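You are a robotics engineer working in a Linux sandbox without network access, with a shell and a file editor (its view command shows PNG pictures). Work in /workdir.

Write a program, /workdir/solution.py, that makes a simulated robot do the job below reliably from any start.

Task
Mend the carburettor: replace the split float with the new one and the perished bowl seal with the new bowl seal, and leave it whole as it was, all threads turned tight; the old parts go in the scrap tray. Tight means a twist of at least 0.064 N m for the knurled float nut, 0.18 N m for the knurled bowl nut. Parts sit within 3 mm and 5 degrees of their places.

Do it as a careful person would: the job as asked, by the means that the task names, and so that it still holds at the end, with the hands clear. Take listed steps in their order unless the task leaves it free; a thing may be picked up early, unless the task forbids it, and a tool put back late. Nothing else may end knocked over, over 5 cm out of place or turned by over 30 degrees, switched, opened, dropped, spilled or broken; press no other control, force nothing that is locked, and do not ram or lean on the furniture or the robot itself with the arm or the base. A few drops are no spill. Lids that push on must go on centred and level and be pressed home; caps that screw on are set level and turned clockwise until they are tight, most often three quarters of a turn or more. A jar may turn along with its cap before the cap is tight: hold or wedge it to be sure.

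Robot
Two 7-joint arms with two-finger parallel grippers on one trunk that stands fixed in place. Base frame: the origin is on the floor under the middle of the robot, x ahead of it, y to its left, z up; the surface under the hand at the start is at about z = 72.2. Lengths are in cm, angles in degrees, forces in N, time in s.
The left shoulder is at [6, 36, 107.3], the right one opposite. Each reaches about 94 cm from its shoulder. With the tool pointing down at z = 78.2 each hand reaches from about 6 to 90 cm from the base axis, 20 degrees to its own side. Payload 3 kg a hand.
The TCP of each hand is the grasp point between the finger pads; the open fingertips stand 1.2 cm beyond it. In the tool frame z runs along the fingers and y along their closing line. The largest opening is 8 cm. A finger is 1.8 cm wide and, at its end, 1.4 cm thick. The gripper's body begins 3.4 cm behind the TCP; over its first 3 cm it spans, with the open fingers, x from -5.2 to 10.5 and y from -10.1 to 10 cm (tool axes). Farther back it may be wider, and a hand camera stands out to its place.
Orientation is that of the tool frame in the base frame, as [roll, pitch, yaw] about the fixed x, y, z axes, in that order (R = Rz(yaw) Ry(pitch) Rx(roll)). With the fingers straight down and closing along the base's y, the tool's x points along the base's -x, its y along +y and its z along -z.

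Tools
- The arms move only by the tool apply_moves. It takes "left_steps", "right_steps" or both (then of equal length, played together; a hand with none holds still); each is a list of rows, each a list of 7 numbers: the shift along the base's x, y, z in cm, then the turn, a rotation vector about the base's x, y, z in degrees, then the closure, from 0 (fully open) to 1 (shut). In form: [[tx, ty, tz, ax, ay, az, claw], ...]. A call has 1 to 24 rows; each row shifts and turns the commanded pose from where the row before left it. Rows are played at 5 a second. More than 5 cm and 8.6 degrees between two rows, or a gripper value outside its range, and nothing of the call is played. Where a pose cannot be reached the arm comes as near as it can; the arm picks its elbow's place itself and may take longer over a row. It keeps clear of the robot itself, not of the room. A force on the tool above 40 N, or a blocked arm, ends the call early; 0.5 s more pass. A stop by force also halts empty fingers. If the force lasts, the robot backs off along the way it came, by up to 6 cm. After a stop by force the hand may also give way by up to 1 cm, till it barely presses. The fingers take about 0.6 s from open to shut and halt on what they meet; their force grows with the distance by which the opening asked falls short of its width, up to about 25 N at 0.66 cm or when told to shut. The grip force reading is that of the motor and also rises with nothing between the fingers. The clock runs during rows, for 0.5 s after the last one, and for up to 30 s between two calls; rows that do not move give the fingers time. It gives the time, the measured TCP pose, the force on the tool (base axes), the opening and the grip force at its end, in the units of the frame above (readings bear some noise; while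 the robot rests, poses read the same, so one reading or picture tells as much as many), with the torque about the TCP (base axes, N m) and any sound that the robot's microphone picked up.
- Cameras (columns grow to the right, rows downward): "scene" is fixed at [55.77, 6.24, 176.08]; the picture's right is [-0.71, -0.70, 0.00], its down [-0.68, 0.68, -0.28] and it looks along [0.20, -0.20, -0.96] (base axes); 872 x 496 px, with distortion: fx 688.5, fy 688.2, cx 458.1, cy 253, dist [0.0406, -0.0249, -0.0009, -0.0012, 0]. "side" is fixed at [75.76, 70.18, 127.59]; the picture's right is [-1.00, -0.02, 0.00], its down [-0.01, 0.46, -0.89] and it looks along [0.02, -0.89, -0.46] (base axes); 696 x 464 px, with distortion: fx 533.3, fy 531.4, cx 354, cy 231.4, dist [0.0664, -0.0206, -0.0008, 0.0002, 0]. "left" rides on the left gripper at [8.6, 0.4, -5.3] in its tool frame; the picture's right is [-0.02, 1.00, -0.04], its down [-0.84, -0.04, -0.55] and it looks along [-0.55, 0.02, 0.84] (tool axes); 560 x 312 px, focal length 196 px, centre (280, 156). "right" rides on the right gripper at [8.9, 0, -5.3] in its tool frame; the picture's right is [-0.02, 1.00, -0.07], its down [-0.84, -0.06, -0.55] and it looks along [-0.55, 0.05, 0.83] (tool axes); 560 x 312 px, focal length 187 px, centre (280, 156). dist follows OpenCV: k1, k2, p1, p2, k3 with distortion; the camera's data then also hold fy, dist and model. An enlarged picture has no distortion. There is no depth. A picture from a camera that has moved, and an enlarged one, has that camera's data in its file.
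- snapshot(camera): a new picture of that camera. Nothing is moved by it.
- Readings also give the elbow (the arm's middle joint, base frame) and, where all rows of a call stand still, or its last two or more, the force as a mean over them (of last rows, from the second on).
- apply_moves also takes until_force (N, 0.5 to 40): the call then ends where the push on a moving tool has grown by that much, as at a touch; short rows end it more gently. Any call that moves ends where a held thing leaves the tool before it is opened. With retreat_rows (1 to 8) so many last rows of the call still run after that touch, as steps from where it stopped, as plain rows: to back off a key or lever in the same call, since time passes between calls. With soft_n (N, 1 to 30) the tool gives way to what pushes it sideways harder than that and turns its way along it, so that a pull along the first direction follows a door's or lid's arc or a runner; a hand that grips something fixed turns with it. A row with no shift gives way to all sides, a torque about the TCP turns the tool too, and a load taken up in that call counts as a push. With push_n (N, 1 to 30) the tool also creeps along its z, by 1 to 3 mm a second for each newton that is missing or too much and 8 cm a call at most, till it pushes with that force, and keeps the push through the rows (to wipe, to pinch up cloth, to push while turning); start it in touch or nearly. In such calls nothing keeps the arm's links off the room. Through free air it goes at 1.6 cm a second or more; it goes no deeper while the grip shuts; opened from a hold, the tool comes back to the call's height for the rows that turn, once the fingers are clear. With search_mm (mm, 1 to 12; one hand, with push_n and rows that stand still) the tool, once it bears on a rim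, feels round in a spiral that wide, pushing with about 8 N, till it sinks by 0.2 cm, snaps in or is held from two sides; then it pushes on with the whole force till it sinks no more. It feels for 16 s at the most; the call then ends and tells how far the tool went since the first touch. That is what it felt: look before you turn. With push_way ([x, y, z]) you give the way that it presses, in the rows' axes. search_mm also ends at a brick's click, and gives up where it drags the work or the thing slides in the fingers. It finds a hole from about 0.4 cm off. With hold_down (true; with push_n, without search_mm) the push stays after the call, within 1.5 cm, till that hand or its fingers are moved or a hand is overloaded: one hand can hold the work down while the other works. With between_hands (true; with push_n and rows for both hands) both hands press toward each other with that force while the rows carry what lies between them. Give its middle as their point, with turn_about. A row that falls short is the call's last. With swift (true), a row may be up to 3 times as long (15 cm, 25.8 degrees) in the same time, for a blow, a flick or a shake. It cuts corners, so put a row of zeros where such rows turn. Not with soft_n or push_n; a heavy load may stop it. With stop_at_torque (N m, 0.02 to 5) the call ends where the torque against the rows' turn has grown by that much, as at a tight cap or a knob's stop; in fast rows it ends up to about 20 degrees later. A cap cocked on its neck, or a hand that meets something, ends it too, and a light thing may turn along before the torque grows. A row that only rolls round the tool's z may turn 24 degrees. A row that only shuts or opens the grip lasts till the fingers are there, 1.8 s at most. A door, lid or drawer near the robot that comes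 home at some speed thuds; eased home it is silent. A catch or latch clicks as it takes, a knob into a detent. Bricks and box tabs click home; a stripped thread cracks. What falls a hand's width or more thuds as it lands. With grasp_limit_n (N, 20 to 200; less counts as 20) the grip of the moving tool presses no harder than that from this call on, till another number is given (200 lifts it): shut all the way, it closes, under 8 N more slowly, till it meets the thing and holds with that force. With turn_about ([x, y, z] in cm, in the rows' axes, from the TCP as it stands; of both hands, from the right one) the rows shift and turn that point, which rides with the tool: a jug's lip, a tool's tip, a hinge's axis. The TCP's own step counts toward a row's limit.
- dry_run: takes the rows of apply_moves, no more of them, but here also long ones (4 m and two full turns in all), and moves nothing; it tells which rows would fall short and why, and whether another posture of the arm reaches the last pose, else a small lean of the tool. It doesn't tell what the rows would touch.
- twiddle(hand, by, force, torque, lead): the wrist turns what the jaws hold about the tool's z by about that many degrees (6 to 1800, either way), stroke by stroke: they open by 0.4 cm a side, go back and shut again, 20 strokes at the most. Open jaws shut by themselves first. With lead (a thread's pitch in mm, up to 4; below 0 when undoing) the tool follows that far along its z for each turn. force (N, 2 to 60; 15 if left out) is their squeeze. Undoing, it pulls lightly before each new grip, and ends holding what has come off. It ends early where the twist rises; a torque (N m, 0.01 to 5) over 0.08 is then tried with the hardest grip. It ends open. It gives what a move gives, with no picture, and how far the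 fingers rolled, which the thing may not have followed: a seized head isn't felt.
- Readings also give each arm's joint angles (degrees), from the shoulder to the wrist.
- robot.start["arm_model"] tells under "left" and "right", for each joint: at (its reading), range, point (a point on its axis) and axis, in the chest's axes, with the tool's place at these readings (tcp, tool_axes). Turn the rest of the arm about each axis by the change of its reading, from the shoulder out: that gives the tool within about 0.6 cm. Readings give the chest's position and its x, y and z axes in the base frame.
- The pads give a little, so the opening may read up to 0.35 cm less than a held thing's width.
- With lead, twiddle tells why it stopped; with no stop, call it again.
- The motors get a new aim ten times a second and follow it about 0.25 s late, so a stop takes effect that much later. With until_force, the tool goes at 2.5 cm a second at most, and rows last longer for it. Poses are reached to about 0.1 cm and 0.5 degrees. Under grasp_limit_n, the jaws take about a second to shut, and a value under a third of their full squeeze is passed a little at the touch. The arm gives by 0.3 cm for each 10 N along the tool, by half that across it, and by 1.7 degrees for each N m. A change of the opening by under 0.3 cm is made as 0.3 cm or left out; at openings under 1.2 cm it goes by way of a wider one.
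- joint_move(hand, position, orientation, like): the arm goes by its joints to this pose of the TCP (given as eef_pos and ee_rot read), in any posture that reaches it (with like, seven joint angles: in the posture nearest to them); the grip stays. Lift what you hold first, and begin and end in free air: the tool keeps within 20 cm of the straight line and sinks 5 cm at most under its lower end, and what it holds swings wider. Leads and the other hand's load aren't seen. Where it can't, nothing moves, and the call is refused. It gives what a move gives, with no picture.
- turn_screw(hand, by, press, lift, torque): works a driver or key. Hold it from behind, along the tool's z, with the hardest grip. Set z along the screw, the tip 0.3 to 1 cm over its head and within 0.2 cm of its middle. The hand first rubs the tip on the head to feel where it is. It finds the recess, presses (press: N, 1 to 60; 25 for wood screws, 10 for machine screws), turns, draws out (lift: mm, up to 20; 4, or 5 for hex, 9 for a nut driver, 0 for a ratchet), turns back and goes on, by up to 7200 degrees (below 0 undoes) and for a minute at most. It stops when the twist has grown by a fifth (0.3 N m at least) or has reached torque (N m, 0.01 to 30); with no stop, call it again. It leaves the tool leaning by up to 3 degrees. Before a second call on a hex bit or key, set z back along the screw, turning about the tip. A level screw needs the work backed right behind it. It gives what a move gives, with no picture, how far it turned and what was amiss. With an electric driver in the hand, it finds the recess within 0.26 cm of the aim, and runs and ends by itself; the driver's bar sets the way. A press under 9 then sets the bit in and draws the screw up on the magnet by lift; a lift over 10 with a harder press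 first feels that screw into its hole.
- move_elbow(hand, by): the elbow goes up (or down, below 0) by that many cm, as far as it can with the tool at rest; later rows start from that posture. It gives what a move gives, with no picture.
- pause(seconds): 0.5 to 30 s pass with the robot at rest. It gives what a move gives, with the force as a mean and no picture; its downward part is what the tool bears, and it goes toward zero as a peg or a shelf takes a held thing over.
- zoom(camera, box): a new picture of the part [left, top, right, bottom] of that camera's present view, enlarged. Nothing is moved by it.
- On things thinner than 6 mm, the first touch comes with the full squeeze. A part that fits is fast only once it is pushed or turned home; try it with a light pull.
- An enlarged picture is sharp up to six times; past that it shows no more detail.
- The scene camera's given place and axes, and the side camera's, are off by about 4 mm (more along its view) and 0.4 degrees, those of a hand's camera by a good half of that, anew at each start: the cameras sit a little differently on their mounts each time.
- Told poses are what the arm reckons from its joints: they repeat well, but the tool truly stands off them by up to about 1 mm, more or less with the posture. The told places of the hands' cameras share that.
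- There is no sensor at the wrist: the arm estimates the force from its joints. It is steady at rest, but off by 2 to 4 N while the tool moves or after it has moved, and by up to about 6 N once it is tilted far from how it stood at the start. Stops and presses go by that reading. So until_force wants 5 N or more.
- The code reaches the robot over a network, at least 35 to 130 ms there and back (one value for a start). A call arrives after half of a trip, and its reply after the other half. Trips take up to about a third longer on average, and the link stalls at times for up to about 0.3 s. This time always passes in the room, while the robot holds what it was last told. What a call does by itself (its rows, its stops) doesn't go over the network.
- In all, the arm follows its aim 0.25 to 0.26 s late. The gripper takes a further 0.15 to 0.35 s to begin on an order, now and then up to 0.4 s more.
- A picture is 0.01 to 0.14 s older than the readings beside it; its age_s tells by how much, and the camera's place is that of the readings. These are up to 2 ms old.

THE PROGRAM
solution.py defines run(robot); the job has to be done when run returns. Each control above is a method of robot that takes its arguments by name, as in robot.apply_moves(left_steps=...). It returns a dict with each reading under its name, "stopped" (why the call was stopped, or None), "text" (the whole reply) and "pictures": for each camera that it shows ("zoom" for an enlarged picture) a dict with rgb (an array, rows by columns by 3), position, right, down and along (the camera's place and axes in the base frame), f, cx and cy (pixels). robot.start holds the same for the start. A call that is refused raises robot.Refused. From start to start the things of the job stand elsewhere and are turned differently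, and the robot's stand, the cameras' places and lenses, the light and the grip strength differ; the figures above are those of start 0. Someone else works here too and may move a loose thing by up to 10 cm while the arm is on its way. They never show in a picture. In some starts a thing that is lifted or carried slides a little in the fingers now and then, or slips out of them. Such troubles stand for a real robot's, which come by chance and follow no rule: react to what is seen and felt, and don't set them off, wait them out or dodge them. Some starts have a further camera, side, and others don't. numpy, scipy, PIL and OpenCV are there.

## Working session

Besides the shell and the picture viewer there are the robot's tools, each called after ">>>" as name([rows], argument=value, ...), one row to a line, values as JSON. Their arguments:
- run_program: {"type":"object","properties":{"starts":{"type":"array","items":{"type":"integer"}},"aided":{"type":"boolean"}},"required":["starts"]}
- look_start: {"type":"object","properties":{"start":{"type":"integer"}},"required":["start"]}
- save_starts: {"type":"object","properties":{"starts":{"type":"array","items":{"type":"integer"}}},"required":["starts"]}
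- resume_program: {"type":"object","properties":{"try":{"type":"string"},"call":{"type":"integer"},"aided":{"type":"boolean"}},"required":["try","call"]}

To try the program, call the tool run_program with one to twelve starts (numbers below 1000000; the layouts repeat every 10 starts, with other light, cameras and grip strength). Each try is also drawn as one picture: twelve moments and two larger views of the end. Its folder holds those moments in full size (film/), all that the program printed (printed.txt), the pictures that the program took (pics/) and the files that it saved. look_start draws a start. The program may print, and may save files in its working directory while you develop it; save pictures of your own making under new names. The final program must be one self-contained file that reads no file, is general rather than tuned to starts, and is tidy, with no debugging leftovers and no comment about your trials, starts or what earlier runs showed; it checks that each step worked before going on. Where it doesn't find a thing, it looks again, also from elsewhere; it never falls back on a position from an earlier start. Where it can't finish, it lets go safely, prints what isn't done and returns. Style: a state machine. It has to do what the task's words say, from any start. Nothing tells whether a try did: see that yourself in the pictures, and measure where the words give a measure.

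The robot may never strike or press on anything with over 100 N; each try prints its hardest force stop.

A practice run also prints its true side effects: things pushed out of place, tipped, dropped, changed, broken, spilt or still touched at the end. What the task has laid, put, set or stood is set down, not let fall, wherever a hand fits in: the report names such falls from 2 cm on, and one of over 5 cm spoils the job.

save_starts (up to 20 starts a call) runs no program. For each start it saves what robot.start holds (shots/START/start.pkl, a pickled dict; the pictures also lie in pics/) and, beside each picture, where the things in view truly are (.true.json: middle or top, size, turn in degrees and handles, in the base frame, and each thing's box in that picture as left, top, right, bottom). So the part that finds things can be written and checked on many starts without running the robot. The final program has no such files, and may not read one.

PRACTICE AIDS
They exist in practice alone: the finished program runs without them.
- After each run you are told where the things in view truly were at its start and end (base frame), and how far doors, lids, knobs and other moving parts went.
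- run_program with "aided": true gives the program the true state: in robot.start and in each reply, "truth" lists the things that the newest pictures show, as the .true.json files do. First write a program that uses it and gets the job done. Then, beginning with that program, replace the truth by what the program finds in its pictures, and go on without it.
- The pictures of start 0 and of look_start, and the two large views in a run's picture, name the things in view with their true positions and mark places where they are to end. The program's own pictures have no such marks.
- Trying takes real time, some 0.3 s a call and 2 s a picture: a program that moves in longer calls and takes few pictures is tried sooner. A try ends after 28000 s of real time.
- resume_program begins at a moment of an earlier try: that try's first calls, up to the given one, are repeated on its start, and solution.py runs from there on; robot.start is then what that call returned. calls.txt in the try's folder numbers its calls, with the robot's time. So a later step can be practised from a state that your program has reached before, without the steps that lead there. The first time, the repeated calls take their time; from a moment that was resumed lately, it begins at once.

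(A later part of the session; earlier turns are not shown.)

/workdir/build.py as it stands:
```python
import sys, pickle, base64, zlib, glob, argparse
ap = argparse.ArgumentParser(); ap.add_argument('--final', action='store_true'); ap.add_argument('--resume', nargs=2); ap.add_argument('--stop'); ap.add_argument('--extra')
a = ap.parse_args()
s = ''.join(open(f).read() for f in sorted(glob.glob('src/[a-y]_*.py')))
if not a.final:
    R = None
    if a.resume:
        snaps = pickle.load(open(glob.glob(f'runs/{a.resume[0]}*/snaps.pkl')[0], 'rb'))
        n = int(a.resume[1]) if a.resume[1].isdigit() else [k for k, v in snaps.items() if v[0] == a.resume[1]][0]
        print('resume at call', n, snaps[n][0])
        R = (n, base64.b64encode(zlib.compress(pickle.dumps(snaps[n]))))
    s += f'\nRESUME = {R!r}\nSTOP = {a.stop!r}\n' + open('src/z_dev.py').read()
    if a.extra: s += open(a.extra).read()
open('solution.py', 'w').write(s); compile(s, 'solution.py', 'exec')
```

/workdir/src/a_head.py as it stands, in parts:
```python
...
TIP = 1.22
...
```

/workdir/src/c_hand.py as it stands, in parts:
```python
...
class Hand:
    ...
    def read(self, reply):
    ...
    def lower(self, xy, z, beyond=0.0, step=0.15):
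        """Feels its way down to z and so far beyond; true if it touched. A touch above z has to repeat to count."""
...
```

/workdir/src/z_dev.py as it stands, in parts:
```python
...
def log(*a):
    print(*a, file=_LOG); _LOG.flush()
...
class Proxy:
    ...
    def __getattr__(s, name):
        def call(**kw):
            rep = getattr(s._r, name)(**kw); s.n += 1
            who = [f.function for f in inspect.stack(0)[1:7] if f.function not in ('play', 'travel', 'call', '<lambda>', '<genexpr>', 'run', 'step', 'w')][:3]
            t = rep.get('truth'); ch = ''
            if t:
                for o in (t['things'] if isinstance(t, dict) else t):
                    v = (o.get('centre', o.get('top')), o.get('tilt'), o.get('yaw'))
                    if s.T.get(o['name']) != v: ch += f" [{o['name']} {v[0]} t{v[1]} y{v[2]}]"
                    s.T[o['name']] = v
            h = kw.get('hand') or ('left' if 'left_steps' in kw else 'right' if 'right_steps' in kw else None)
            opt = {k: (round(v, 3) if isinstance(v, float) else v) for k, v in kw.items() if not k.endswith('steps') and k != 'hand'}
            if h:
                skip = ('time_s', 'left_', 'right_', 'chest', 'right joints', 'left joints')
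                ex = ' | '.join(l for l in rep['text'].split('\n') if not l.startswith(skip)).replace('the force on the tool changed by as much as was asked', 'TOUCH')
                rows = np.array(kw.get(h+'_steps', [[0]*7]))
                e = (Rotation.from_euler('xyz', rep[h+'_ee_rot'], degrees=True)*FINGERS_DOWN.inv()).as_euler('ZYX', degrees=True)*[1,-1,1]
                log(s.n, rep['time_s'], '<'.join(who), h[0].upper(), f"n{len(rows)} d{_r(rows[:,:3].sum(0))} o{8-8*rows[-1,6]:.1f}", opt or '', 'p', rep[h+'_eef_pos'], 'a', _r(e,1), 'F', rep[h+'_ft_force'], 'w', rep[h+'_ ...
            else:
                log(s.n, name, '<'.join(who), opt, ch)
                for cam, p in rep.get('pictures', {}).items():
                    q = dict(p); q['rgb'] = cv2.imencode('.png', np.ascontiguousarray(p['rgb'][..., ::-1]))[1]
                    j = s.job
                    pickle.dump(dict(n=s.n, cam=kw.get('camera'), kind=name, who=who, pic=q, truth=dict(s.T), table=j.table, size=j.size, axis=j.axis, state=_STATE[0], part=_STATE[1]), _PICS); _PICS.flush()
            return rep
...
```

```bash
cd /workdir && cat src/d_job.py
```

```text
# ---------------------------------------------------------------- the bench: what lies where, and moving it about

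class Bench:
    SURE = 0.45

    def __init__(self, robot):
        self.robot = robot
        self.hands = [Hand(robot, "left"), Hand(robot, "right")]
        self.bowl_nut = Part("bowl nut", "brass", 1.18, 1.5, 10.88, (1.15, 0.85), pitch=0.1)
        self.washer = Part("fibre washer", "red", 0.82, 0.4, 10.45, (0.82, 0.4))
        self.bowl = Part("float bowl", "grey", 2.54, 3.9, 6.55, (2.45, 0.36))
        self.float_nut = Part("float nut", "brass", 0.93, 1.0, 8.8, (0.9, 0.5), pitch=0.14)
        self.old_float = Part("split float", "brass", 1.93, 1.5, 7.17, (1.93, 0.55))
        self.old_seal = Part("perished bowl seal", "grey", 2.66, 0.38, 6.2, (2.66, 2.22))
        self.new_float = Part("new float", "grey", 1.93, 1.5, 7.17, (1.93, 0.55), place="table")
        self.new_seal = Part("new bowl seal", "green", 2.66, 0.38, 6.2, (2.66, 2.22), place="table")
        self.parts = [self.bowl_nut, self.washer, self.bowl, self.float_nut,
                      self.old_float, self.old_seal, self.new_float, self.new_seal]
        self.worker = self.axis = self.front = self.tray = self.room = None
        self.table, self.size = ROUGH_TABLE, 1.0
        self.height = self.bowl_nut.top * max(SIZES) + 1.5
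        self.held = self.holder = None

    # ---- looking

    def look(self, camera):
        return View(self.robot.snapshot(camera=camera)["pictures"][camera])

    def look_closer(self, camera, spot, half, view=None):
        box = (view or self.look(camera)).box_around(spot, half)
        return View(self.robot.zoom(camera=camera, box=box)["pictures"]["zoom"])

    def unclaimed(self, xy, part):
        """Where neither the carburettor nor another part is known to be."""
        free = distance(xy, self.axis) > 3 * self.size
        for other in self.parts:
            if other is not part and other.place in ("table", "tray") and other.at is not None:
                free &= distance(xy, other.at) > other.radius + 1
        return free

    def spot_part(self, hand, part):
        """Looks for the part from over its last known place; true if it is there or near by, and notes where."""
        wide = self.look(hand.side)
        error = turned(hand.sight_error, hand.yaw)

        def examine(xy):
            close = self.look_closer(hand.side, point(xy, self.table + part.height), part.radius + 4, wide)
            plan, scores = match_part(close, part, xy, self.table, 2.5, 0.07)
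            return plan.best(scores * self.unclaimed(plan.xy, part))

        score, xy = examine(part.at + error)
        if score < self.SURE:
            plan, scores = match_part(wide, part, part.at, self.table, 14, 0.12)
            score, xy = max((examine(xy) for _, xy in plan.peaks(scores * self.unclaimed(plan.xy, part), 2)),
                            key=lambda found: found[0])
        if score >= self.SURE:
            part.at = xy - error
        return score >= self.SURE

    def guess_places(self, part):
        """The likeliest places of a part, as the scene camera sees the table with both arms away."""
        self.park_all()
        wide = self.look("scene")
        found = []
        for side in (-28, 0, 28):
            middle = self.axis + direction(self.front + 90) * side
            view = self.look_closer("scene", point(middle, self.table), 23, wide)
            plan, scores = match_part(view, part, middle, self.table, 28, 0.1)
            found += plan.peaks(scores * self.unclaimed(plan.xy, part) * within_reach(plan.xy, 86), 3)
        places = []
        for score, xy in sorted(found, key=lambda item: -item[0]):
            if score > 0.2 and all(distance(xy, other) > 4 for other in places):
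                places.append(xy)
        return places[:3]

    def search(self, part):
        """Finds a part that is not where it was thought to be: by the scene camera, then all round the carburettor."""
        around = [self.axis + 13 * direction(self.front + angle) for angle in (0, 70, -70, 140, -140)]
        for xy in self.guess_places(part) + around:
            hand = self.nearest_hand(xy)
            if hand.tilt_for(point(xy, self.table + TIP)) is not None:
                part.at = xy
                self.hover(hand, xy, self.stance(hand, part, xy)[1])
                if self.spot_part(hand, part):
                    part.place = "table"
                    return True
        part.at = None
        return False

    # ---- planning

    def nearest_hand(self, xy):
        return min(self.hands, key=lambda hand: distance(xy, hand.shoulder))

    def hang(self, part):
        """How far under the TCP the underside of a held part is, gripped so that the palm clears the stud."""
        under_palm = STUD_TOP * self.size + 0.25 - PALM - part.seat
        if part.is_ring or part is self.washer:
            return TIP
        return max(TIP + 0.15, TIP + part.height - 1.9, under_palm)

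    @staticmethod
    def grip_offset(part, yaw):
        """Where the TCP stands from the middle of a part: a ring is taken by its wall."""
        return direction(yaw + 90) * (np.mean(part.rims) if part.is_ring else 0.0)

    @staticmethod
    def grip_width(part):
        return part.rims[0] - part.rims[1] if part.is_ring else 2 * part.radius - 0.1

    def clearance(self, part, xy, yaw):
        """The least gap between the open hand, down at a part, and the other things."""
        tcp = xy + self.grip_offset(part, yaw)
        fingers = ((0, 0), (0.9, self.grip_width(part) / 2 + 2.4))
        body = [((0, 0), (3.4, 10.1)), ((-2.6, 0), (7.9, 3.0))]
        things = [(self.axis, 5.5 * self.size, [fingers]), (self.axis, 3.6 * self.size, body)]
        things += [(other.at, other.radius, [fingers] + body * (other is self.bowl)) for other in self.parts
                   if other is not part and other.place == "table" and other.at is not None]
        return min(np.linalg.norm(np.maximum(np.abs(turned(at - tcp, -yaw) - middle) - half, 0)) - radius
                   for at, radius, boxes in things for middle, half in boxes)

    def stance(self, hand, part, xy, crosswise=False):
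        """The gap left and the angles with which the hand best takes a part there, or sets it down."""
        choices = []
        for twist in range(-10 if crosswise else -90, 181, 10):
            yaw = hand.yaw_for(xy, twist)
            tilt = hand.tilt_for(point(xy + self.grip_offset(part, yaw), self.table + TIP))
            if tilt == 0 or (tilt is not None and twist >= 160 and not crosswise):
                gap = min(self.clearance(part, xy, yaw - hand.sign * turn) for turn in (0, 90)[:1 + crosswise])
                choices.append((min(gap, 2.5) + 0.1 * tilt - 0.002 * abs(twist), gap, (yaw, tilt, 0)))
        return max(choices)[1:] if choices else (-np.inf, None)

    def free_spot(self, part, *hands):
        """A clear spot on the table, well in from its edge, that the hands reach."""
        plan, gap = self.room
        xy = plan.xy
        gap = np.minimum(gap, distance(xy, self.axis) - 10 * self.size)
        gap = np.minimum(gap, distance(xy, self.tray[0]) - self.tray[2] / 2)
        for other in self.parts:
            if other is not part and other.place == "table" and other.at is not None:
                tall = self.bowl in (part, other)
                gap = np.minimum(gap, distance(xy, other.at) - (8 if tall else other.radius + 1))
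        toward_edge = (xy - self.axis) @ direction(self.front)
        scores = np.minimum(gap, 7) - 0.04 * distance(xy, self.axis) - 0.12 * np.maximum(toward_edge - 4, 0)
        for hand in hands:
            spare = hand.reach(self.table + TIP, 0) - distance(xy, hand.shoulder)
            scores = np.where(spare > 1, scores - 0.1 * np.maximum(5 - spare, 0), -np.inf)
        score, spot = plan.best(np.where((gap > 3.5) & (toward_edge < 13), scores, -np.inf))
        if not np.isfinite(score):
            raise Trouble(f"there is no room on the table for the {part.name}")
        return spot

    # ---- carrying

    def cruise(self):
        """The height at which the TCP and what it holds clear everything."""
        return self.table + self.height + 2 + (self.hang(self.held) + 1.5 if self.held else 2.5)

    def rise(self, hand):
        if hand.pos[2] < self.cruise() - 0.5:
            hand.move(point(hand.pos, self.cruise()), step=2.5)

    def park(self, hand):
        if not hand.parked:
            self.rise(hand)
            rest = np.array([40, -42 * hand.sign, 105.0])
            hand.move(rest, (hand.yaw_for(rest, 0), 0, 0), step=4.5)
            hand.parked = True

    def park_all(self):
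        for hand in self.hands:
            self.park(hand)

    def hover(self, hand, xy, angles, opening=None):
        """Brings one hand over a place, the other out of the way."""
        self.park(self.hands[hand is self.hands[0]])
        self.rise(hand)
        hand.move(point(xy, self.cruise()), angles, opening)

    def hold(self, hand, part, width=None):
        """Shuts the fingers on a part and checks by their opening that it is that part."""
        if abs(hand.grip() - (width or self.grip_width(part))) > 0.25:
            raise Trouble(f"the fingers shut to {hand.width} cm instead of on the {part.name}")
        self.held, self.holder, part.place = part, hand, "hand"

    def release(self, place, at=None, opening=None):
        hand, part = self.holder, self.held
        self.held = self.holder = None
        part.place, part.at = place, at
        hand.grip(opening or self.grip_width(part) + 0.9)

    def pick(self, hand, part, exactly=False):
        """Takes a part off the table; false if it has turned out to lie elsewhere.

        A first squeeze across the final grip sets it exactly on the tool's axis.
        """
        crosswise = exactly and not part.is_ring
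        yaw, tilt, _ = self.stance(hand, part, part.at, crosswise)[1]
        first = yaw - 90 * hand.sign * crosswise
        opening = min(self.grip_width(part) + 2, FULL_OPENING)
        expected = part.at
        self.hover(hand, expected + self.grip_offset(part, yaw), (first, tilt, 0), opening)
        if not self.spot_part(hand, part):
            part.at = None
        if part.at is None or distance(part.at, expected) > 1:
            return False
        xy, z = part.at + self.grip_offset(part, yaw), self.table + self.hang(part) + 0.006 * abs(tilt)
        hand.move(point(xy, self.table + part.height + TIP + 1.2), (first, tilt, 0), step=2, within=0.15)
        thin = part.height < 0.7
        if hand.lower(xy, z, 0.6 * thin, step=0.25) and hand.pos[2] > z + 0.25:
            raise Trouble(f"the fingers met something on their way to the {part.name}")
        if crosswise:
            z = hand.pos[2] if thin else z
            hand.grip()
            across = direction(hand.yaw + 90)
            xy = xy + across * ((hand.pos[:2] - xy) @ across)
            hand.grip(opening)
            hand.move(point(xy, z + 0.3), (yaw, 0, 0), within=0.06)
            hand.lower(xy, z, 0.6 * thin)
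        self.hold(hand, part)
        self.rise(hand)
        return True

    def set_down(self, xy, angles, floor):
        """Lowers the held part till it rests on the floor with its middle at xy, and gives where that is."""
        hand, part = self.holder, self.held
        offset = self.grip_offset(part, angles[0])
        z = floor + self.hang(part) + part.radius * np.sin(np.radians(abs(angles[1]))) * 0.6
        self.hover(hand, xy + offset, angles)
        hand.move(point(xy + offset, z + 2.8), step=2)
        if not hand.lower(xy + offset, z, 1.5, step=0.2) or hand.pos[2] > z + 2.2:
            raise Trouble(f"the {part.name} found nothing to rest on")
        return hand.pos[:2] - offset

    def put_aside(self, *hands):
        """Sets the held part down where its holder and these hands reach it, and sees where the camera puts it."""
        hand, part = self.holder, self.held
        spot = self.free_spot(part, hand, *hands)
        angles = self.stance(hand, part, spot)[1]
        if abs(hand.angles[1]) > 4:
            angles = (hand.yaw_for(spot, 170), hand.angles[1], 0)
        spot = self.set_down(spot, angles, self.table)
        self.release("table", spot)
        self.rise(hand)
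        if not self.spot_part(hand, part):
            part.at = None
        elif hand is self.worker and angles[1] == 0 and distance(part.at, spot) < 0.8 and part.height < 2:
            hand.sight_error += 0.6 * turned(part.at - spot, -hand.yaw)

    def fetch(self, hand, part, exactly=False):
        """Gets a part into that hand. One that lies out of its easy reach is first moved to a better spot."""
        for _ in range(8):
            if self.held is part:
                if self.holder is hand:
                    return
                self.put_aside(hand)
            elif part.at is None:
                if not self.search(part):
                    break
            else:
                gap, angles = self.stance(hand, part, part.at, exactly and not part.is_ring)
                carrier = self.nearest_hand(part.at)
                if gap > 0.8 and angles[1] == 0:
                    self.pick(hand, part, exactly)
                elif self.stance(carrier, part, part.at)[1] is None:
                    raise Trouble(f"the {part.name} lies out of reach")
                elif self.pick(carrier, part):
                    self.put_aside(hand)
        raise Trouble(f"the {part.name} was not found")


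# ---------------------------------------------------------------- the steps of the job

class Repair(Bench):

    def survey(self):
        """Finds the carburettor, the tray, the new parts and the free table in the scene camera's view."""
        self.park_all()
        wide = self.look("scene")
        plan, scores = match_carburettor(wide, self.bowl, self.bowl_nut, (70, 0), 45, 0.2, SIZES)
        found = []
        for _, xy in plan.peaks(scores, 3):
            close = self.look_closer("scene", point(xy, self.table + 5), 11, wide)
            near, likeness = match_carburettor(close, self.bowl, self.bowl_nut, xy, 2, 0.15, SIZES)
            score, xy = near.best(likeness)
            plate, front = max(match_plate(close, xy, self.table, size) for size in SIZES)
            found.append((score + plate, xy, front))
        score, self.axis, self.front = max(found, key=lambda item: item[0])
        self.tray = match_tray(wide, self.axis, self.table, 60)
        if score < 0.9 or self.tray is None:
            raise Trouble("the carburettor or the scrap tray is not in sight")
        self.worker = self.nearest_hand(self.axis)
        for part in (self.new_float, self.new_seal):
            maps = [match_part(wide, part, self.axis, self.table, 45, 0.15, size) for size in SIZES[1:-1]]
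            score, xy = max((plan.best(scores * self.unclaimed(plan.xy, part) * within_reach(plan.xy, 88))
                             for plan, scores in maps), key=lambda item: item[0])
            part.at = xy if score > 0.6 else None
        self.map_room(wide)

    def map_room(self, view):
        """Notes for each spot round the carburettor how far it is from any edge or thing that will stay."""
        plan = Plan(view, point(self.axis, self.table), 50, 0.5)
        bare = (plan.edge < max(0.06, 4 * np.median(plan.edge[plan.seen]))) & plan.seen
        for part in (self.new_float, self.new_seal):
            if part.at is not None:
                bare |= distance(plan.xy, part.at) < part.radius + 2.5
        bare |= distance(plan.xy, self.axis) < 11
        gap = cv2.distanceTransform(bare.astype(np.uint8), cv2.DIST_L2, 5) * plan.step
        regions = cv2.connectedComponents((gap > 2).astype(np.uint8))[1]
        self.room = plan, gap * (regions == plan.at(regions, self.axis))

    def measure(self):
        """Finds the axis from two opposite sides, then the heights of the nut and of the table by touch."""
        hand, nut = self.worker, self.bowl_nut
        sightings = []
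        for twist in (180, 0):
            self.hover(hand, self.axis, (hand.yaw_for(self.axis, twist), 0, 0), opening=0)
            view = self.look_closer(hand.side, point(self.axis, self.table + 11), 6.5)
            plan, scores = match_carburettor(view, self.bowl, nut, self.axis, 4.5, 0.1, np.geomspace(0.8, 1.4, 17))
            score, xy = plan.best(scores)
            if score < 0.25:
                raise Trouble("the hand camera does not see the bowl nut")
            sightings.append(xy)
        self.axis = np.mean(sightings, 0)
        hand.move(point(self.axis, self.table + self.height + TIP))
        top = self.touch_height(self.axis, self.table + 9)
        spot = self.free_spot(nut, hand)
        self.hover(hand, spot, self.stance(hand, nut, spot)[1])
        hand.move(point(spot, top - nut.top * min(SIZES) + TIP + 1), step=2)
        table = self.touch_height(spot, self.table - 3)
        self.rise(hand)
        if not 0.85 < (top - table) / nut.top < 1.25:
            raise Trouble("what was touched is not as high as the carburettor")
        self.table, self.height = table, top - table
        self.resize(self.height / nut.top)

    def touch_height(self, xy, lowest):
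        if not self.worker.lower(xy, lowest + TIP, step=0.3):
            raise Trouble("nothing was there to touch")
        return self.worker.pos[2] - TIP

    def resize(self, factor):
        self.size *= factor
        for part in self.parts:
            part.resize(factor)

    def seat_height(self, part):
        """The height of the TCP that holds a fitted part."""
        return self.table + part.seat + self.hang(part)

    def straddle(self, part, yaw, beyond=0.0):
        """Lowers the open fingers round a part that is on the carburettor."""
        hand, z = self.worker, self.seat_height(part)
        self.hover(hand, self.axis, (yaw, 0, 0), self.grip_width(part) + 1.6)
        hand.move(point(self.axis, self.table + self.height + TIP + 1.2), within=0.1)
        if hand.lower(self.axis, z, beyond, step=0.3) and hand.pos[2] > z + 0.35:
            raise Trouble(f"the fingers met something on their way to the {part.name}")

    def is_on_thread(self):
        """Pulls lightly at the held nut."""
        return self.worker.feel(self.worker.pos + 0.7 * UP, force=6.5, step=0.1)

    def unscrew(self, nut):
        """Undoes a nut stroke by stroke. The grips on it also tell exactly where the axis is."""
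        hand = self.worker
        start = hand.stroke_yaws(self.axis)[0]
        lead = nut.pitch * hand.STROKE / 360
        opening = self.grip_width(nut) + 1.2
        self.straddle(nut, start + 180)
        if nut is self.bowl_nut:
            for yaw in (start + 180, start + 90):
                hand.swivel(point(self.axis, self.seat_height(nut)), yaw)
                self.centre_on_nut(nut, 1.0)
                hand.grip(opening)
        for stroke in range(24):
            hand.swivel(point(self.axis, self.seat_height(nut) + min(stroke, 7) * lead), start)
            self.centre_on_nut(nut, 0.5)
            hand.roll(-hand.STROKE, lead)
            if not self.is_on_thread():
                self.hold(hand, nut)
                self.draw_off()
                return
            self.centre_on_nut(nut, 0.5)
            hand.grip(opening)
        raise Trouble(f"the {nut.name} does not come off")

    def centre_on_nut(self, nut, weight):
        """Shuts the fingers on a fast nut, which draws the hand onto the axis along their closing line."""
        hand = self.worker
        if abs((hand.grip() if hand.opening else hand.width) - self.grip_width(nut)) > 0.6:
            raise Trouble(f"the fingers shut to {hand.width} cm instead of on the {nut.name}")
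        across = direction(hand.yaw + 90)
        self.axis = self.axis + weight * across * ((hand.pos[:2] - self.axis) @ across)

    def draw_off(self):
        """Lifts the held part clear of the stud."""
        hand = self.worker
        clear = point(hand.pos, self.table + STUD_TOP * self.size + self.hang(self.held) + 0.6)
        if hand.pos[2] < clear[2] and hand.feel(clear, force=30, step=0.4):
            raise Trouble(f"the {self.held.name} is stuck")
        self.rise(hand)

    def lift(self, part):
        self.straddle(part, self.worker.yaw_for(self.axis, 0), beyond=0.6 * (part is self.washer))
        self.hold(self.worker, part)
        self.draw_off()

    def take_off(self, part):
        """Takes a part off the carburettor; one that is to go back on is set aside."""
        if part.place == "carburettor":
            (self.unscrew if part.pitch else self.lift)(part)
        if self.held is part and part is not self.old_float:
            self.put_aside()

    def beside_stud(self, tilt):
        """Angles that bring the fingers down to the seal, the palm beside the stud, the tips clear of the pipes."""
        hand = self.worker
        yaw = self.front - 50 * hand.sign
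        return np.array([hand.yaw_for(self.axis, hand.twist_for(self.axis, yaw, 100)), tilt, 0])

    def pull_seal(self):
        """Lifts the perished seal off. It squashes once clear of the stud, so it is gripped deep between the pads."""
        hand, seal = self.worker, self.old_seal
        if seal.place != "carburettor":
            return
        angles = self.beside_stud(-33)
        tcp = point(self.axis, self.table + seal.seat + seal.height / 2) - attitude(*angles).apply([0.55, 0, -0.6])
        self.hover(hand, tcp, angles, 2 * seal.radius + 0.8)
        hand.move(tcp + 7 * UP, within=0.1)
        if hand.lower(tcp, tcp[2], step=0.4) and hand.pos[2] > tcp[2] + 0.4:
            raise Trouble("the fingers met something on their way to the perished seal")
        self.hold(hand, seal, 2 * seal.radius - 0.1)
        hand.move(tcp + 3.4 * self.size * UP, step=0.4)
        hand.move(tcp + (3.4 * self.size + 7.9) * UP, step=4)
        if not 1 < hand.grip() < 2 * seal.radius:
            raise Trouble("the perished seal left the fingers")
        spot = self.free_spot(seal, hand, self.nearest_hand(self.tray[0]))
        angles[0] = hand.yaw_for(spot, 150)
        self.hover(hand, spot, angles)
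        hand.move(point(spot, self.table + 5), step=2)
        hand.lower(spot, self.table + 1.6, 1.0, step=0.25)
        self.release("table", spot, 2 * seal.radius + 1.2)
        self.rise(hand)

    def scrap(self, part):
        """Sets an old part down in its half of the scrap tray."""
        hand = self.nearest_hand(self.tray[0])
        self.fetch(hand, part)
        for _ in range(3):
            middle = self.tray[0]
            spot, angles = self.tray_spot(hand, part)
            self.hover(hand, spot + self.grip_offset(part, angles[0]), angles)
            tray = match_tray(self.look(hand.side), middle, self.table, 25)
            if tray is None:
                self.park(hand)
                tray = match_tray(self.look("scene"), self.axis, self.table, 60)
            if tray is None:
                break
            self.tray = tray
            if distance(tray[0], middle) < 2.5:
                self.release("tray", self.set_down(*self.tray_spot(hand, part), self.table + 0.4))
                self.rise(hand)
                return
        raise Trouble("the scrap tray was not found")

    def tray_spot(self, hand, part):
        middle, along, length, width = self.tray
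        twist = min((hand.twist_for(middle, along + turn, 170) for turn in (90, 270)), key=lambda t: abs(t - 170))
        yaw = hand.yaw_for(middle, twist)
        spot = middle + direction(yaw) * max(width / 2 - part.radius - 2, 0)
        spot = spot + direction(yaw + 90) * length * (-0.22 if part.is_ring else 0.19)
        yaw = hand.yaw_for(middle, np.clip(twist, 140, 188))
        tilt = hand.tilt_for(point(spot + self.grip_offset(part, yaw), self.table + 2))
        if tilt is None:
            raise Trouble("the scrap tray is out of reach")
        return spot, (yaw, tilt, 0)

    def lay_seal(self):
        """Takes the new seal by its wall and lays it on the spigot, the hand leaning away from the stud."""
        hand, seal = self.worker, self.new_seal
        self.fetch(hand, seal)
        angles = (hand.yaw_for(self.axis, 90 * hand.sign), 0, -13)
        offset = -attitude(*angles).apply([0, -np.mean(seal.rims) + 0.06, TIP - seal.height / 2])
        tcp = point(self.axis, self.table + SPIGOT_TOP * self.size + 0.6) + offset
        self.hover(hand, tcp, angles)
        hand.move(tcp + 6 * self.size * UP, within=0.1)
        hand.lower(tcp, tcp[2] + 1.2, step=0.4)
        hand.move(point(tcp, hand.pos[2]), within=0.06)
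        hand.lower(tcp, tcp[2])
        if hand.pos[2] > tcp[2] + 1.0:
            raise Trouble("the new seal does not go over the stud")
        self.release("carburettor", opening=0.95)
        hand.move(point(tcp, hand.pos[2] + 5), step=0.6)
        self.rise(hand)

    def press_seal(self):
        """Presses the new seal home with a fingertip on either side of the spigot."""
        hand, seal = self.worker, self.new_seal
        angles = self.beside_stud(-35)
        tcp = point(self.axis, self.table + seal.top) - attitude(*angles).apply([-0.7, 0, TIP - 0.05])
        self.hover(hand, tcp, angles, 2 * seal.rims[1] + 0.25)
        self.look_closer(hand.side, point(self.axis, self.table + seal.top), 4.5)
        hand.move(tcp + 7 * UP, within=0.1)
        hand.lower(tcp, tcp[2] + 1.5, step=0.4)
        hand.move(point(tcp, hand.pos[2]), within=0.06)
        hand.feel(tcp - 1.6 * UP, force=29, step=0.12)
        pressed = hand.pos[2] - tcp[2]
        self.rise(hand)
        self.look_closer(hand.side, point(self.axis, self.table + seal.top), 4.5)
        if abs(pressed) > 0.5:
            raise Trouble("the new seal is not home")

    def bring_over_stud(self, part, yaw):
        hand = self.worker
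        self.fetch(hand, part, exactly=True)
        self.hover(hand, self.axis, (yaw, 0, 0))
        hand.move(point(self.axis, self.table + STUD_TOP * self.size + self.hang(part) + 1.5))
        entry = self.table + STUD_TOP * self.size + self.hang(part) + 0.3 - (part is self.bowl) * (part.height - 0.5)
        if hand.lower(self.axis, entry, step=0.3):
            raise Trouble(f"the {part.name} touched too early")
        hand.move(point(self.axis, entry), (yaw, 0, 0), within=0.05)

    def slip_on(self, part):
        """Lowers a part over the stud onto its seat."""
        hand, z = self.worker, self.seat_height(part)
        self.bring_over_stud(part, hand.yaw_for(self.axis, 0))
        if not hand.lower(self.axis, z, 0.8) or hand.pos[2] > z + 0.5:
            raise Trouble(f"the {part.name} does not go onto its seat")
        if part is self.bowl:
            hand.feel(point(self.axis, z - 1.5), force=12, step=0.12)
        self.release("carburettor")
        self.rise(hand)

    def start_nut(self, nut):
        """Sets a nut on its thread and turns it, lightly pressed, till it holds."""
        hand = self.worker
        start = hand.stroke_yaws(self.axis)[1]
        z = self.seat_height(nut) + THREAD_TURNS * nut.pitch
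        self.bring_over_stud(nut, start)
        if not hand.lower(self.axis, z, 0.9) or hand.pos[2] > z + 0.35:
            raise Trouble(f"the {nut.name} does not sit on its thread")
        hand.roll(hand.STROKE, push_n=5)
        if not self.is_on_thread():
            raise Trouble(f"the {nut.name} did not take its thread")
        self.release("carburettor")

    def screw_down(self, nut, least_torque):
        """Runs a started nut down and tightens it till the wrist feels more than the least torque."""
        hand, z = self.worker, self.seat_height(nut)
        start = hand.stroke_yaws(self.axis)[1]
        lead = nut.pitch * hand.STROKE / 360
        if distance(hand.pos, self.axis) > 0.5 or hand.pos[2] > z + 1.5:
            self.straddle(nut, start)
        else:
            for stroke in range(1, 7):
                hand.swivel(point(self.axis, z + THREAD_TURNS * nut.pitch - stroke * lead), start)
                self.centre_on_nut(nut, 0.0)
                hand.roll(hand.STROKE, -lead)
                hand.grip(self.grip_width(nut) + 1.2)
        for by, spare in ((900, 0.03), (900, 0.02), (360, 0.01), (360, 0.003)):
            hand.swivel(point(self.axis, z + nut.pitch), start - 60)
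            if hand.tighten(by, nut.pitch, least_torque + spare):
                hand.swivel(point(self.axis, z), hand.yaw)
                hand.tighten(60, nut.pitch, least_torque + 0.05)
                self.rise(hand)
                return
        raise Trouble(f"the {nut.name} did not come tight")
```

```bash
cd /workdir && ls runs | tail -8 && grep -m3 "stops so far" runs/029*6*/log.txt | cut -c1-500; nproc; python3 - <<'E'
import re
p='src/z_dev.py'; s=open(p).read()
s=s.replace("skip = ('time_s', 'left_', 'right_', 'chest', 'right joints', 'left joints')","skip = ('time_s', 'left_', 'right_', 'chest', 'right joints', 'left joints', 'stops so far')")
open(p,'w').write(s)
p='src/d_job.py'; s=open(p).read()
s=s.replace("if not self.worker.lower(xy, lowest + TIP, step=0.3):","if not self.worker.lower(xy, lowest + TIP):")
open(p,'w').write(s)
E
python3 build.py
```

```text
025_start0
026_start0
027_start0
028_start0
029_start1
029_start2
029_start3
029_start6
20 33.7 feel<lower<touch_height R n23 d[-0.0, -0.04, -6.74] o0.0 {'until_force': 5.0} p [67.73, -16.39, 73.98] a [17.5, -0.2, -0.1] F [-2.4, -0.5, 0.1] w 1.0 g 0.1 stops so far: 1, the hardest at 40 N | stopped in row 13 (right hand): the force on the tool passed its limit at 40 N (the readings are from after the stop); th 
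21 34.9 feel<lower<touch_height R n24 d[-0.03, -0.06, -3.56] o0.0 {'until_force': 5.0} p [67.72, -16.36, 73.97] a [17.5, -0.2, -0.1] F [-2.7, -0.3, 0.5] w 0.0 g 0.1 stops so far: 1, the hardest at 40 N | stopped in row 3 (right hand): TOUCH; the commanded pose now lies on the row's line, as far along as the tool got 
22 37.0 move<rise<measure R n8 d[0.0, 0.0, 18.71] o0.0  p [67.67, -16.4, 92.66] a [17.5, -0.2, -0.2] F [-2.2, 1.6, -0.5] w 0.0 g 0.1 stops so far: 1, the hardest at 40 N 
2
```

>>> run_program(starts=[0,1,2,3,4,5], aided=true)

```text
start 0: the program ran to its end; ended at 420 s after 234 calls; force stops 0; side effects: carb old seal was dropped, not set down; picture: runs/030_start0/film.png
truly, at the start (base frame, cm): new bowl seal middle [72.4, -37.3, 72.4], turned -91.0 degrees; new float middle [78.5, -31.0, 73.0], turned -96.0 degrees; float bowl middle [71.2, -14.6, 80.7], turned -105.0 degrees; knurled bowl nut middle [71.2, -14.6, 83.9], turned 50.0 degrees; perished bowl seal middle [71.2, -14.6, 78.6], turned -105.0 degrees; carb scrap top [88.2, 11.3, 72.6], turned -113.0 degrees
truly, at the end (base frame, cm): new bowl seal middle [72.4, -37.3, 72.4], turned -91.0 degrees; new float middle [78.5, -31.0, 73.0], turned -96.0 degrees; float bowl middle [59.2, -45.2, 74.1], turned -133.0 degrees; fibre washer middle [71.2, 2.8, 72.4], turned -91.0 degrees; knurled float nut middle [77.7, -47.7, 72.7], turned 108.0 degrees; knurled bowl nut middle [63.7, -30.2, 73.0], turned -79.0 degrees; split float middle [86.0, 9.3, 73.3], turned 98.0 degrees; perished bowl seal middle [67.0, -16.3, 82.3], turned -105.0 degrees; carb scrap top [88.2, 11.3, 72.6], turned -113.0 degrees; leaflet middle [104.8, -11.9, 85.1], turned -111.0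 degrees; scrap tray middle [88.2, 11.3, 73.3], turned -113.0 degrees
T 234 take off the perished seal : the part left the fingers
real 482

start 1: the program ran to its end; ended at 794 s after 405 calls; force stops 0; side effects: carb washer is still touched; picture: runs/030_start1/film.png
truly, at the start (base frame, cm): new bowl seal middle [79.2, -23.8, 71.6], turned -63.0 degrees; new float middle [70.2, -28.8, 72.2], turned -82.0 degrees; float bowl middle [74.6, -3.4, 80.2], turned -95.0 degrees; knurled bowl nut middle [74.6, -3.4, 83.5], turned -95.0 degrees; perished bowl seal middle [74.6, -3.4, 78.0], turned -95.0 degrees; carb scrap top [84.7, 21.8, 71.8], turned -111.0 degrees; scrap tray middle [84.7, 21.8, 72.5], turned -111.0 degrees; leaflet middle [100.5, -18.2, 84.2], turned -84.0 degrees
truly, at the end (base frame, cm): new bowl seal middle [74.6, -3.4, 78.0], turned 46.0 degrees; new float middle [74.6, -3.5, 79.6], turned -63.0 degrees; float bowl middle [74.6, -3.5, 80.3], turned -95.0 degrees; fibre washer middle [74.7, -3.4, 83.7], turned -91.0 degrees; knurled float nut middle [74.6, -3.4, 81.1], turned 44.0 degrees; knurled bowl nut middle [66.7, -19.1, 72.2], turned -152.0 degrees; split float middle [82.5, 19.1, 72.6], turned 86.0 degrees; perished bowl seal middle [85.8, 25.5, 72.0], turned 134.0 degrees; carb scrap top [84.8, 21.8, 71.8], turned -111.0 degrees; leaflet middle [100.5, -18.2, 84.2], turned -84.0 degrees; scrap tray middle [84.8, 21.8, 72.5], turned -111.0 degrees
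T 405 fit the fibre washer : the fibre washer does not go onto its seat
real 881

start 2: the program ran to its end; ended at 321 s after 183 calls; force stops 0; side effects: carb old seal is still touched; picture: runs/030_start2/film.png
truly, at the start (base frame, cm): new bowl seal middle [72.9, -16.9, 72.5], turned -98.0 degrees; new float middle [75.3, 0.1, 73.1], turned -109.0 degrees; float bowl middle [73.9, 9.5, 81.3], turned -87.0 degrees; fibre washer middle [73.9, 9.5, 83.5], turned -87.0 degrees; knurled bowl nut middle [73.9, 9.5, 84.7], turned -17.0 degrees; perished bowl seal middle [73.9, 9.5, 79.0], turned -87.0 degrees; carb scrap top [81.5, 40.5, 72.8], turned -74.0 degrees
truly, at the end (base frame, cm): new bowl seal middle [72.9, -16.9, 72.5], turned -98.0 degrees; new float middle [75.3, 0.1, 73.1], turned -109.0 degrees; float bowl middle [65.2, 41.3, 74.4], turned -61.0 degrees; fibre washer middle [65.7, -6.1, 72.5], turned -102.0 degrees; knurled float nut middle [61.1, 21.9, 72.8], turned -22.0 degrees; knurled bowl nut middle [69.6, 26.9, 73.1], turned 40.0 degrees; split float middle [80.8, 37.2, 73.6], turned 130.0 degrees; perished bowl seal middle [73.8, 9.3, 88.8], turned -82.0 degrees; carb scrap top [81.5, 40.5, 72.8], turned -74.0 degrees; leaflet middle [106.2, 9.8, 86.7], turned -99.0 degrees; scrap tray middle [81.5, 40.5, 73.5], turned -74.0 degrees
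T 183 take off the perished seal : the part left the fingers
real 371

start 3: the program ran to its end; ended at 356 s after 193 calls; force stops 0; side effects: carb old seal was dropped, not set down; picture: runs/030_start3/film.png
truly, at the start (base frame, cm): new bowl seal middle [68.9, -19.8, 73.1], turned -70.0 degrees; new float middle [67.4, -6.0, 73.7], turned -85.0 degrees; float bowl middle [72.3, 8.7, 82.4], turned -88.0 degrees; fibre washer middle [72.3, 8.7, 84.8], turned -88.0 degrees; knurled bowl nut middle [72.3, 8.7, 85.9], turned 173.0 degrees; perished bowl seal middle [72.3, 8.7, 80.0], turned -88.0 degrees; carb scrap top [79.0, 36.0, 73.2], turned -102.0 degrees
truly, at the end (base frame, cm): new bowl seal middle [68.9, -19.8, 73.1], turned -70.0 degrees; new float middle [67.4, -6.0, 73.7], turned -85.0 degrees; float bowl middle [79.4, 57.5, 75.0], turned -44.0 degrees; fibre washer middle [66.9, 49.0, 73.1], turned -54.0 degrees; knurled float nut middle [62.0, 34.6, 73.4], turned -91.0 degrees; knurled bowl nut middle [63.9, 25.1, 73.7], turned 14.0 degrees; split float middle [76.8, 32.8, 74.1], turned 106.0 degrees; perished bowl seal middle [72.9, 10.1, 82.6], turned -75.0 degrees; carb scrap top [79.0, 36.0, 73.2], turned -102.0 degrees; leaflet middle [103.7, 13.0, 85.4], turned -74.0 degrees; scrap tray middle [79.0, 36.0, 73.9], turned -102.0 degrees
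T 193 take off the perished seal : the part left the fingers
real 412

start 4: the program ran to its end; ended at 333 s after 184 calls; force stops 1, the hardest at 45 N; side effects: carb old seal is still touched; picture: runs/030_start4/film.png
truly, at the start (base frame, cm): new bowl seal middle [73.2, -4.2, 72.9], turned -104.0 degrees; new float middle [78.4, 13.4, 73.5], turned -132.0 degrees; float bowl middle [72.4, 20.6, 81.8], turned -79.0 degrees; knurled bowl nut middle [72.4, 20.6, 85.1], turned 38.0 degrees; perished bowl seal middle [72.4, 20.6, 79.5], turned -79.0 degrees; carb scrap top [75.2, 51.0, 73.1], turned -67.0 degrees; scrap tray middle [75.2, 51.0, 73.7], turned -67.0 degrees
truly, at the end (base frame, cm): new bowl seal middle [73.2, -4.2, 72.9], turned -104.0 degrees; new float middle [78.4, 13.4, 73.5], turned -132.0 degrees; float bowl middle [79.8, 35.6, 74.8], turned -56.0 degrees; fibre washer middle [60.7, 45.1, 72.9], turned -57.0 degrees; knurled float nut middle [65.8, 4.1, 73.2], turned 22.0 degrees; knurled bowl nut middle [65.3, 37.1, 73.5], turned 170.0 degrees; split float middle [74.2, 47.2, 73.9], turned 137.0 degrees; perished bowl seal middle [72.4, 20.6, 79.9], turned -78.0 degrees; carb scrap top [75.2, 51.0, 73.1], turned -67.0 degrees; leaflet middle [100.1, 18.8, 85.8], turned -79.0 degrees; scrap tray middle [75.2, 51.0, 73.7], turned -67.0 degrees
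T 184 take off the perished seal : the left hand was stopped: stopped in row 7 (left hand): the force on the tool passed its limit at 45 N (the readings are from after the stop); the commanded pose is now the measured one
real 378

start 5: the program ran to its end; ended at 338 s after 191 calls; force stops 0; side effects: none; picture: runs/030_start5/film.png
truly, at the start (base frame, cm): new bowl seal middle [77.1, -29.1, 72.7], turned -109.0 degrees; new float middle [64.2, -29.9, 73.3], turned -91.0 degrees; float bowl middle [74.0, -7.5, 81.5], turned -99.0 degrees; fibre washer middle [74.0, -7.5, 83.8], turned -99.0 degrees; knurled bowl nut middle [74.0, -7.5, 84.8], turned -99.0 degrees; perished bowl seal middle [74.0, -7.5, 79.3], turned -99.0 degrees; carb scrap top [88.2, 16.1, 72.9], turned -88.0 degrees; scrap tray middle [88.2, 16.1, 73.7], turned -88.0 degrees
truly, at the end (base frame, cm): new bowl seal middle [77.1, -29.1, 72.7], turned -109.0 degrees; new float middle [64.2, -29.9, 73.3], turned -91.0 degrees; float bowl middle [65.8, 8.1, 74.6], turned -85.0 degrees; fibre washer middle [79.3, -39.8, 72.7], turned -123.0 degrees; knurled float nut middle [61.5, -20.0, 73.0], turned -142.0 degrees; knurled bowl nut middle [70.4, -37.9, 73.3], turned 115.0 degrees; split float middle [62.7, -8.2, 73.3], turned -69.0 degrees; perished bowl seal middle [74.0, -7.5, 79.3], turned -98.0 degrees; carb scrap top [88.2, 16.1, 72.9], turned -88.0 degrees; scrap tray middle [88.2, 16.1, 73.7], turned -88.0 degrees; leaflet middle [104.0, -11.5, 86.0], turned -107.0 degrees
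T 191 scrap the split float : the fingers shut to 0.0 cm instead of on the split float
real 403
```

```bash
cd /workdir && cat > st.sh <<'E'
#!/bin/bash
# usage: st.sh run "state" [width]
awk -v s="===== $2" 'index($0,"=====")==1{on=(index($0,s)==1)} on' runs/$1/log.txt | grep -v "^      best" | sed -e 's/; the commanded pose[^[]*//' -e 's/stopped in row \([0-9]*\) ([a-z]* hand): /r\1 /' -e "s/'until_force'/uf/" -e 's/, /,/g' | cut -c1-${3:-260}
E
chmod +x st.sh; for s in 0 1 2 3 4; do echo "## $s"; ./st.sh 030_start$s "take off the perished" 270; done
```

```text
## 0
===== take off the perished seal call 224 axis [71.18,-14.66] table 72.19 size 1.004 front 166.0 real 462
225 400.9 move<park<hover L n24 d[-36.25,25.84,12.74] o4.7  p [49.1,35.55,101.79] a [-32.6,-3.8,0.0] F [-0.1,1.7,1.1] w 4.62 g 0.0  
226 402.6 move<park<hover L n6 d[-9.06,6.46,3.18] o4.7  p [39.97,42.14,105.02] a [9.9,0.4,-0.3] F [0.5,1.2,0.8] w 4.62 g 0.1  
227 408.0 move<hover<pull_seal R n20 d[31.04,27.46,-15.87] o6.1  p [71.05,-14.69,89.16] a [115.9,-32.9,-0.3] F [-0.4,-0.4,-0.4] w 6.11 g 0.1  
228 408.9 move<pull_seal R n2 d[0.03,0.07,-4.34] o6.1  p [71.08,-14.62,84.89] a [115.8,-32.9,-0.3] F [-1.8,-1.2,1.0] w 6.11 g 0.1  
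229 409.7 move<pull_seal R n1 d[0.04,0.08,-0.09] o6.1  p [71.05,-14.48,84.71] a [115.9,-32.9,-0.3] F [-0.8,-1.0,0.2] w 6.11 g 0.0  
230 410.5 move<pull_seal R n1 d[0.07,-0.06,0.09] o6.1  p [71.14,-14.57,84.84] a [115.9,-32.9,-0.3] F [-1.2,-0.7,-0.1] w 6.11 g 0.0  
231 414.7 feel<lower<pull_seal R n18 d[-0.01,0.01,-7.02] o6.1 {uf: 5.0} p [71.16,-14.55,77.84] a [115.9,-32.9,-0.3] F [-0.6,-0.9,1.1] w 6.11 g 0.0  
232 416.4 grip<hold<pull_seal R n1 d[0.0,0.0,0.0] o0.0  p [71.15,-14.56,77.85] a [116.1,-33.0,0.1] F [-0.7,-1.0,0.8] w 5.18 g 25.0  
233 418.7 move<pull_seal R n9 d[-0.03,0.01,3.38] o0.0  p [71.2,-14.58,81.27] a [116.1,-33.0,0.1] F [-0.1,-0.1,-2.6] w 5.18 g 25.1   [perished bowl seal [71.3,-14.6,82.0] t0 y-105.0]
234 419.8 move<pull_seal R n2 d[-0.04,0.02,7.87] o0.0  p [71.07,-14.56,88.98] a [116.2,-33.1,0.1] F [-0.7,0.1,-0.7] w 1.07 g 0.1 r2 the held thing left the tool[perished bowl seal [67.5,-16.1,83.2] t8 y-106.0]
!!!!! TROUBLE take off the perished seal the part left the fingers
## 1
===== take off the perished seal call 216 axis [74.6,-3.45] table 71.46 size 1.034 front 174.0 real 470
217 405.5 move<park<hover L n24 d[-36.16,19.65,13.9] o4.8  p [45.93,38.86,102.59] a [-19.1,-0.7,0.0] F [0.4,-0.8,0.6] w 4.86 g 0.1  
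218 406.9 move<park<hover L n4 d[-6.03,3.28,2.32] o4.8  p [39.91,42.03,104.95] a [10.5,0.3,0.1] F [1.3,1.2,0.9] w 4.86 g 0.0  
219 412.4 move<hover<pull_seal R n21 d[34.51,38.66,-16.3] o6.3  p [74.35,-3.41,88.63] a [123.9,-32.8,-0.1] F [-1.1,1.7,0.7] w 6.36 g 0.0  
220 413.4 move<pull_seal R n2 d[0.0,-0.0,-4.5] o6.3  p [74.41,-3.37,84.16] a [123.8,-32.8,-0.2] F [-1.4,0.2,1.4] w 6.36 g 0.1  
221 414.2 move<pull_seal R n1 d[0.12,0.03,0.1] o6.3  p [74.51,-3.36,84.21] a [123.8,-32.8,-0.1] F [-1.8,0.4,1.5] w 6.36 g 0.0  
222 418.4 feel<lower<pull_seal R n18 d[0.01,0.01,-6.97] o6.3 {uf: 5.0} p [74.51,-3.39,77.28] a [123.8,-32.8,-0.2] F [-2.7,1.6,0.5] w 6.36 g 0.0  
223 420.4 grip<hold<pull_seal R n1 d[0.0,0.0,0.0] o0.0  p [74.55,-3.36,77.23] a [124.0,-33.0,0.2] F [-2.2,2.1,0.4] w 5.4 g 38.1  
224 422.8 move<pull_seal R n9 d[-0.01,0.03,3.53] o0.0  p [74.49,-3.37,80.73] a [124.0,-33.0,0.2] F [-0.7,1.2,-1.0] w 5.37 g 38.0   [perished bowl seal [74.5,-3.5,81.6] t0 y-95.0]
225 424.3 move<pull_seal R n2 d[0.02,0.02,7.92] o0.0  p [74.52,-3.37,88.65] a [124.3,-33.2,0.0] F [-0.9,3.1,-0.1] w 2.34 g 38.0   [perished bowl seal [74.6,-3.5,87.2] t1 y-100.0]
226 425.1 grip<pull_seal R n1 d[0.0,0.0,0.0] o0.0  p [74.52,-3.36,88.65] a [124.3,-33.2,0.0] F [-0.9,3.1,-0.1] w 2.31 g 37.4  
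227 427.3 move<hover<pull_seal R n7 d[-13.87,-9.14,0.32] o0.0  p [60.69,-12.54,89.05] a [173.1,-33.0,0.1] F [-0.2,1.4,-0.7] w 2.31 g 38.4   [perished bowl seal [60.9,-12.6,87.6] t1 y-51.0]
228 429.3 move<pull_seal R n7 d[-0.02,0.02,-12.55] o0.0  p [60.68,-12.5,76.5] a [173.1,-33.0,0.1] F [-1.4,0.2,0.7] w 2.31 g 38.3   [perished bowl seal [60.8,-12.5,75.1] t1 y-51.0]
229 433.1 feel<lower<pull_seal R n18 d[-0.02,0.0,-4.42] o0.0 {uf: 5.0} p [60.69,-12.52,73.02] a [173.1,-33.0,0.1] F [-1.5,1.8,1.8] w 2.31 g 38.4 r16 TOUCH[perished bowl seal [60.8,-12.5,71.6] t0 y-51.0]
230 434.8 grip<release<pull_seal R n1 d[0.0,0.0,0.0] o6.7  p [60.7,-12.51,73.02] a [173.1,-33.0,0.1] F [-1.6,1.7,1.8] w 6.75 g 0.1   [perished bowl seal [60.9,-12.5,71.6] t0 y-51.0]
231 437.0 move<rise<pull_seal R n7 d[0.01,0.01,15.74] o6.7  p [60.7,-12.54,88.74] a [173.0,-32.9,0.1] F [-1.2,0.4,0.4] w 6.75 g 0.0  
## 2
===== take off the perished seal call 177 axis [73.92,9.5] table 72.36 size 1.057 front 184.0 real 358
178 310.5 move<hover<pull_seal L n10 d[-7.03,-27.87,0.02] o6.4  p [73.77,9.34,89.9] a [-125.8,-33.0,0.2] F [-1.7,0.9,-0.9] w 6.39 g 0.0  
179 311.4 move<pull_seal L n2 d[0.03,0.03,-4.61] o6.4  p [73.91,9.43,85.33] a [-125.8,-33.1,0.3] F [-3.1,-0.3,0.7] w 6.39 g 0.1  
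180 315.6 feel<lower<pull_seal L n18 d[-0.04,-0.02,-7.01] o6.4 {uf: 5.0} p [73.89,9.4,78.32] a [-125.8,-33.0,0.2] F [-1.9,2.4,0.6] w 6.39 g 0.1  
181 317.1 grip<hold<pull_seal L n1 d[0.0,0.0,0.0] o0.0  p [73.89,9.6,78.4] a [-127.3,-33.5,-1.1] F [-5.5,5.5,4.4] w 5.46 g 40.5   [perished bowl seal [73.8,9.5,79.1] t0 y-86.0]
182 319.5 move<pull_seal L n9 d[-0.03,-0.0,3.59] o0.0  p [73.85,9.4,81.89] a [-125.8,-33.1,0.0] F [-2.4,-0.6,-1.0] w 5.46 g 40.0   [perished bowl seal [73.8,9.4,82.6] t2 y-85.0]
183 320.5 move<pull_seal L n2 d[-0.01,-0.0,7.91] o0.0  p [73.91,9.41,89.68] a [-126.0,-32.9,-0.1] F [-2.5,-0.5,1.3] w 2.34 g 39.8 r2 the held thing left the tool[perished bowl seal [73.8,9.3,88.8] t10 y-82.0]
!!!!! TROUBLE take off the perished seal the part left the fingers
## 3
===== take off the perished seal call 185 axis [72.3,8.67] table 72.87 size 1.121 front 182.0 real 395
186 339.8 move<hover<pull_seal L n12 d[-4.53,-24.23,-0.02] o6.8  p [72.19,8.56,91.24] a [-127.7,-32.8,0.2] F [-0.5,0.5,1.4] w 6.72 g 0.1  
187 340.8 move<pull_seal L n2 d[0.01,0.0,-5.01] o6.8  p [72.25,8.49,86.32] a [-127.9,-32.8,0.3] F [0.1,-0.8,1.4] w 6.72 g 0.0  
188 341.5 move<pull_seal L n1 d[-0.04,0.08,-0.09] o6.8  p [72.26,8.64,86.14] a [-128.0,-32.8,0.2] F [-0.3,-1.1,1.3] w 6.72 g 0.1  
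189 342.3 move<pull_seal L n1 d[-0.05,-0.07,0.09] o6.8  p [72.14,8.52,86.26] a [-127.5,-32.8,0.2] F [-0.2,-1.0,0.6] w 6.72 g 0.0  
190 346.4 feel<lower<pull_seal L n18 d[0.04,0.02,-7.01] o6.8 {uf: 5.0} p [72.14,8.56,79.17] a [-127.4,-32.8,0.2] F [-3.1,-1.6,1.8] w 6.72 g 0.1  
191 352.0 grip<hold<pull_seal L n1 d[0.0,0.0,0.0] o0.0  p [71.99,8.69,79.12] a [-128.1,-32.7,-1.4] F [-8.6,1.1,-1.3] w 6.09 g 35.9   [perished bowl seal [72.2,8.7,80.0] t0 y-88.0]
192 354.6 move<pull_seal L n10 d[0.04,0.0,3.84] o0.0  p [72.14,8.58,83.06] a [-127.5,-32.7,0.0] F [-1.2,-2.6,-2.1] w 5.79 g 35.7   [perished bowl seal [72.2,8.6,83.7] t5 y-86.0]
193 356.1 move<pull_seal L n2 d[0.04,-0.01,7.89] o0.0  p [72.15,8.59,90.94] a [-127.4,-32.8,0.1] F [-1.2,-0.6,1.2] w 0.0 g 26.8 heard: thud | r2 the held thing left the tool[perished bowl seal [72.7,9.8,83.1] t49 y-72.0]
!!!!! TROUBLE take off the perished seal the part left the fingers
## 4
===== take off the perished seal call 179 axis [72.47,20.68] table 72.66 size 1.072 front 192.0 real 362
180 319.4 move<hover<pull_seal L n10 d[-1.79,-26.69,0.03] o6.5  p [72.4,20.71,90.4] a [-118.1,-32.8,-0.1] F [0.9,-0.9,-0.9] w 6.54 g 0.0  
181 321.1 move<pull_seal L n2 d[0.0,-0.07,-4.71] o6.5  p [72.39,20.47,85.68] a [-118.1,-32.8,-0.1] F [0.6,0.2,1.1] w 6.54 g 0.0  
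182 325.3 feel<lower<pull_seal L n18 d[0.01,0.05,-6.99] o6.5 {uf: 5.0} p [72.44,20.52,78.67] a [-118.1,-32.9,-0.3] F [0.3,-1.1,2.1] w 6.57 g 0.7  
183 330.9 grip<hold<pull_seal L n1 d[0.0,0.0,0.0] o0.0  p [72.1,20.59,78.6] a [-118.6,-32.9,-1.2] F [-7.5,1.8,2.1] w 5.81 g 41.5   [perished bowl seal [72.4,20.7,79.5] t0 y-79.0]
184 332.7 move<pull_seal L n10 d[-0.02,0.02,3.66] o0.0  p [72.29,20.5,79.27] a [-119.4,-32.7,-1.8] F [-1.8,0.1,2.8] w 5.55 g 40.9 r7 the force on the tool passed its limit at 45 N (the readings are from after the stop)[perished bowl seal [72.4,20.6,79.9] t3 y-78.0]
!!!!! TROUBLE take off the perished seal the left hand was stopped: r7 the force on the tool passed its limit at 45 N (the readings are from after the stop)
```

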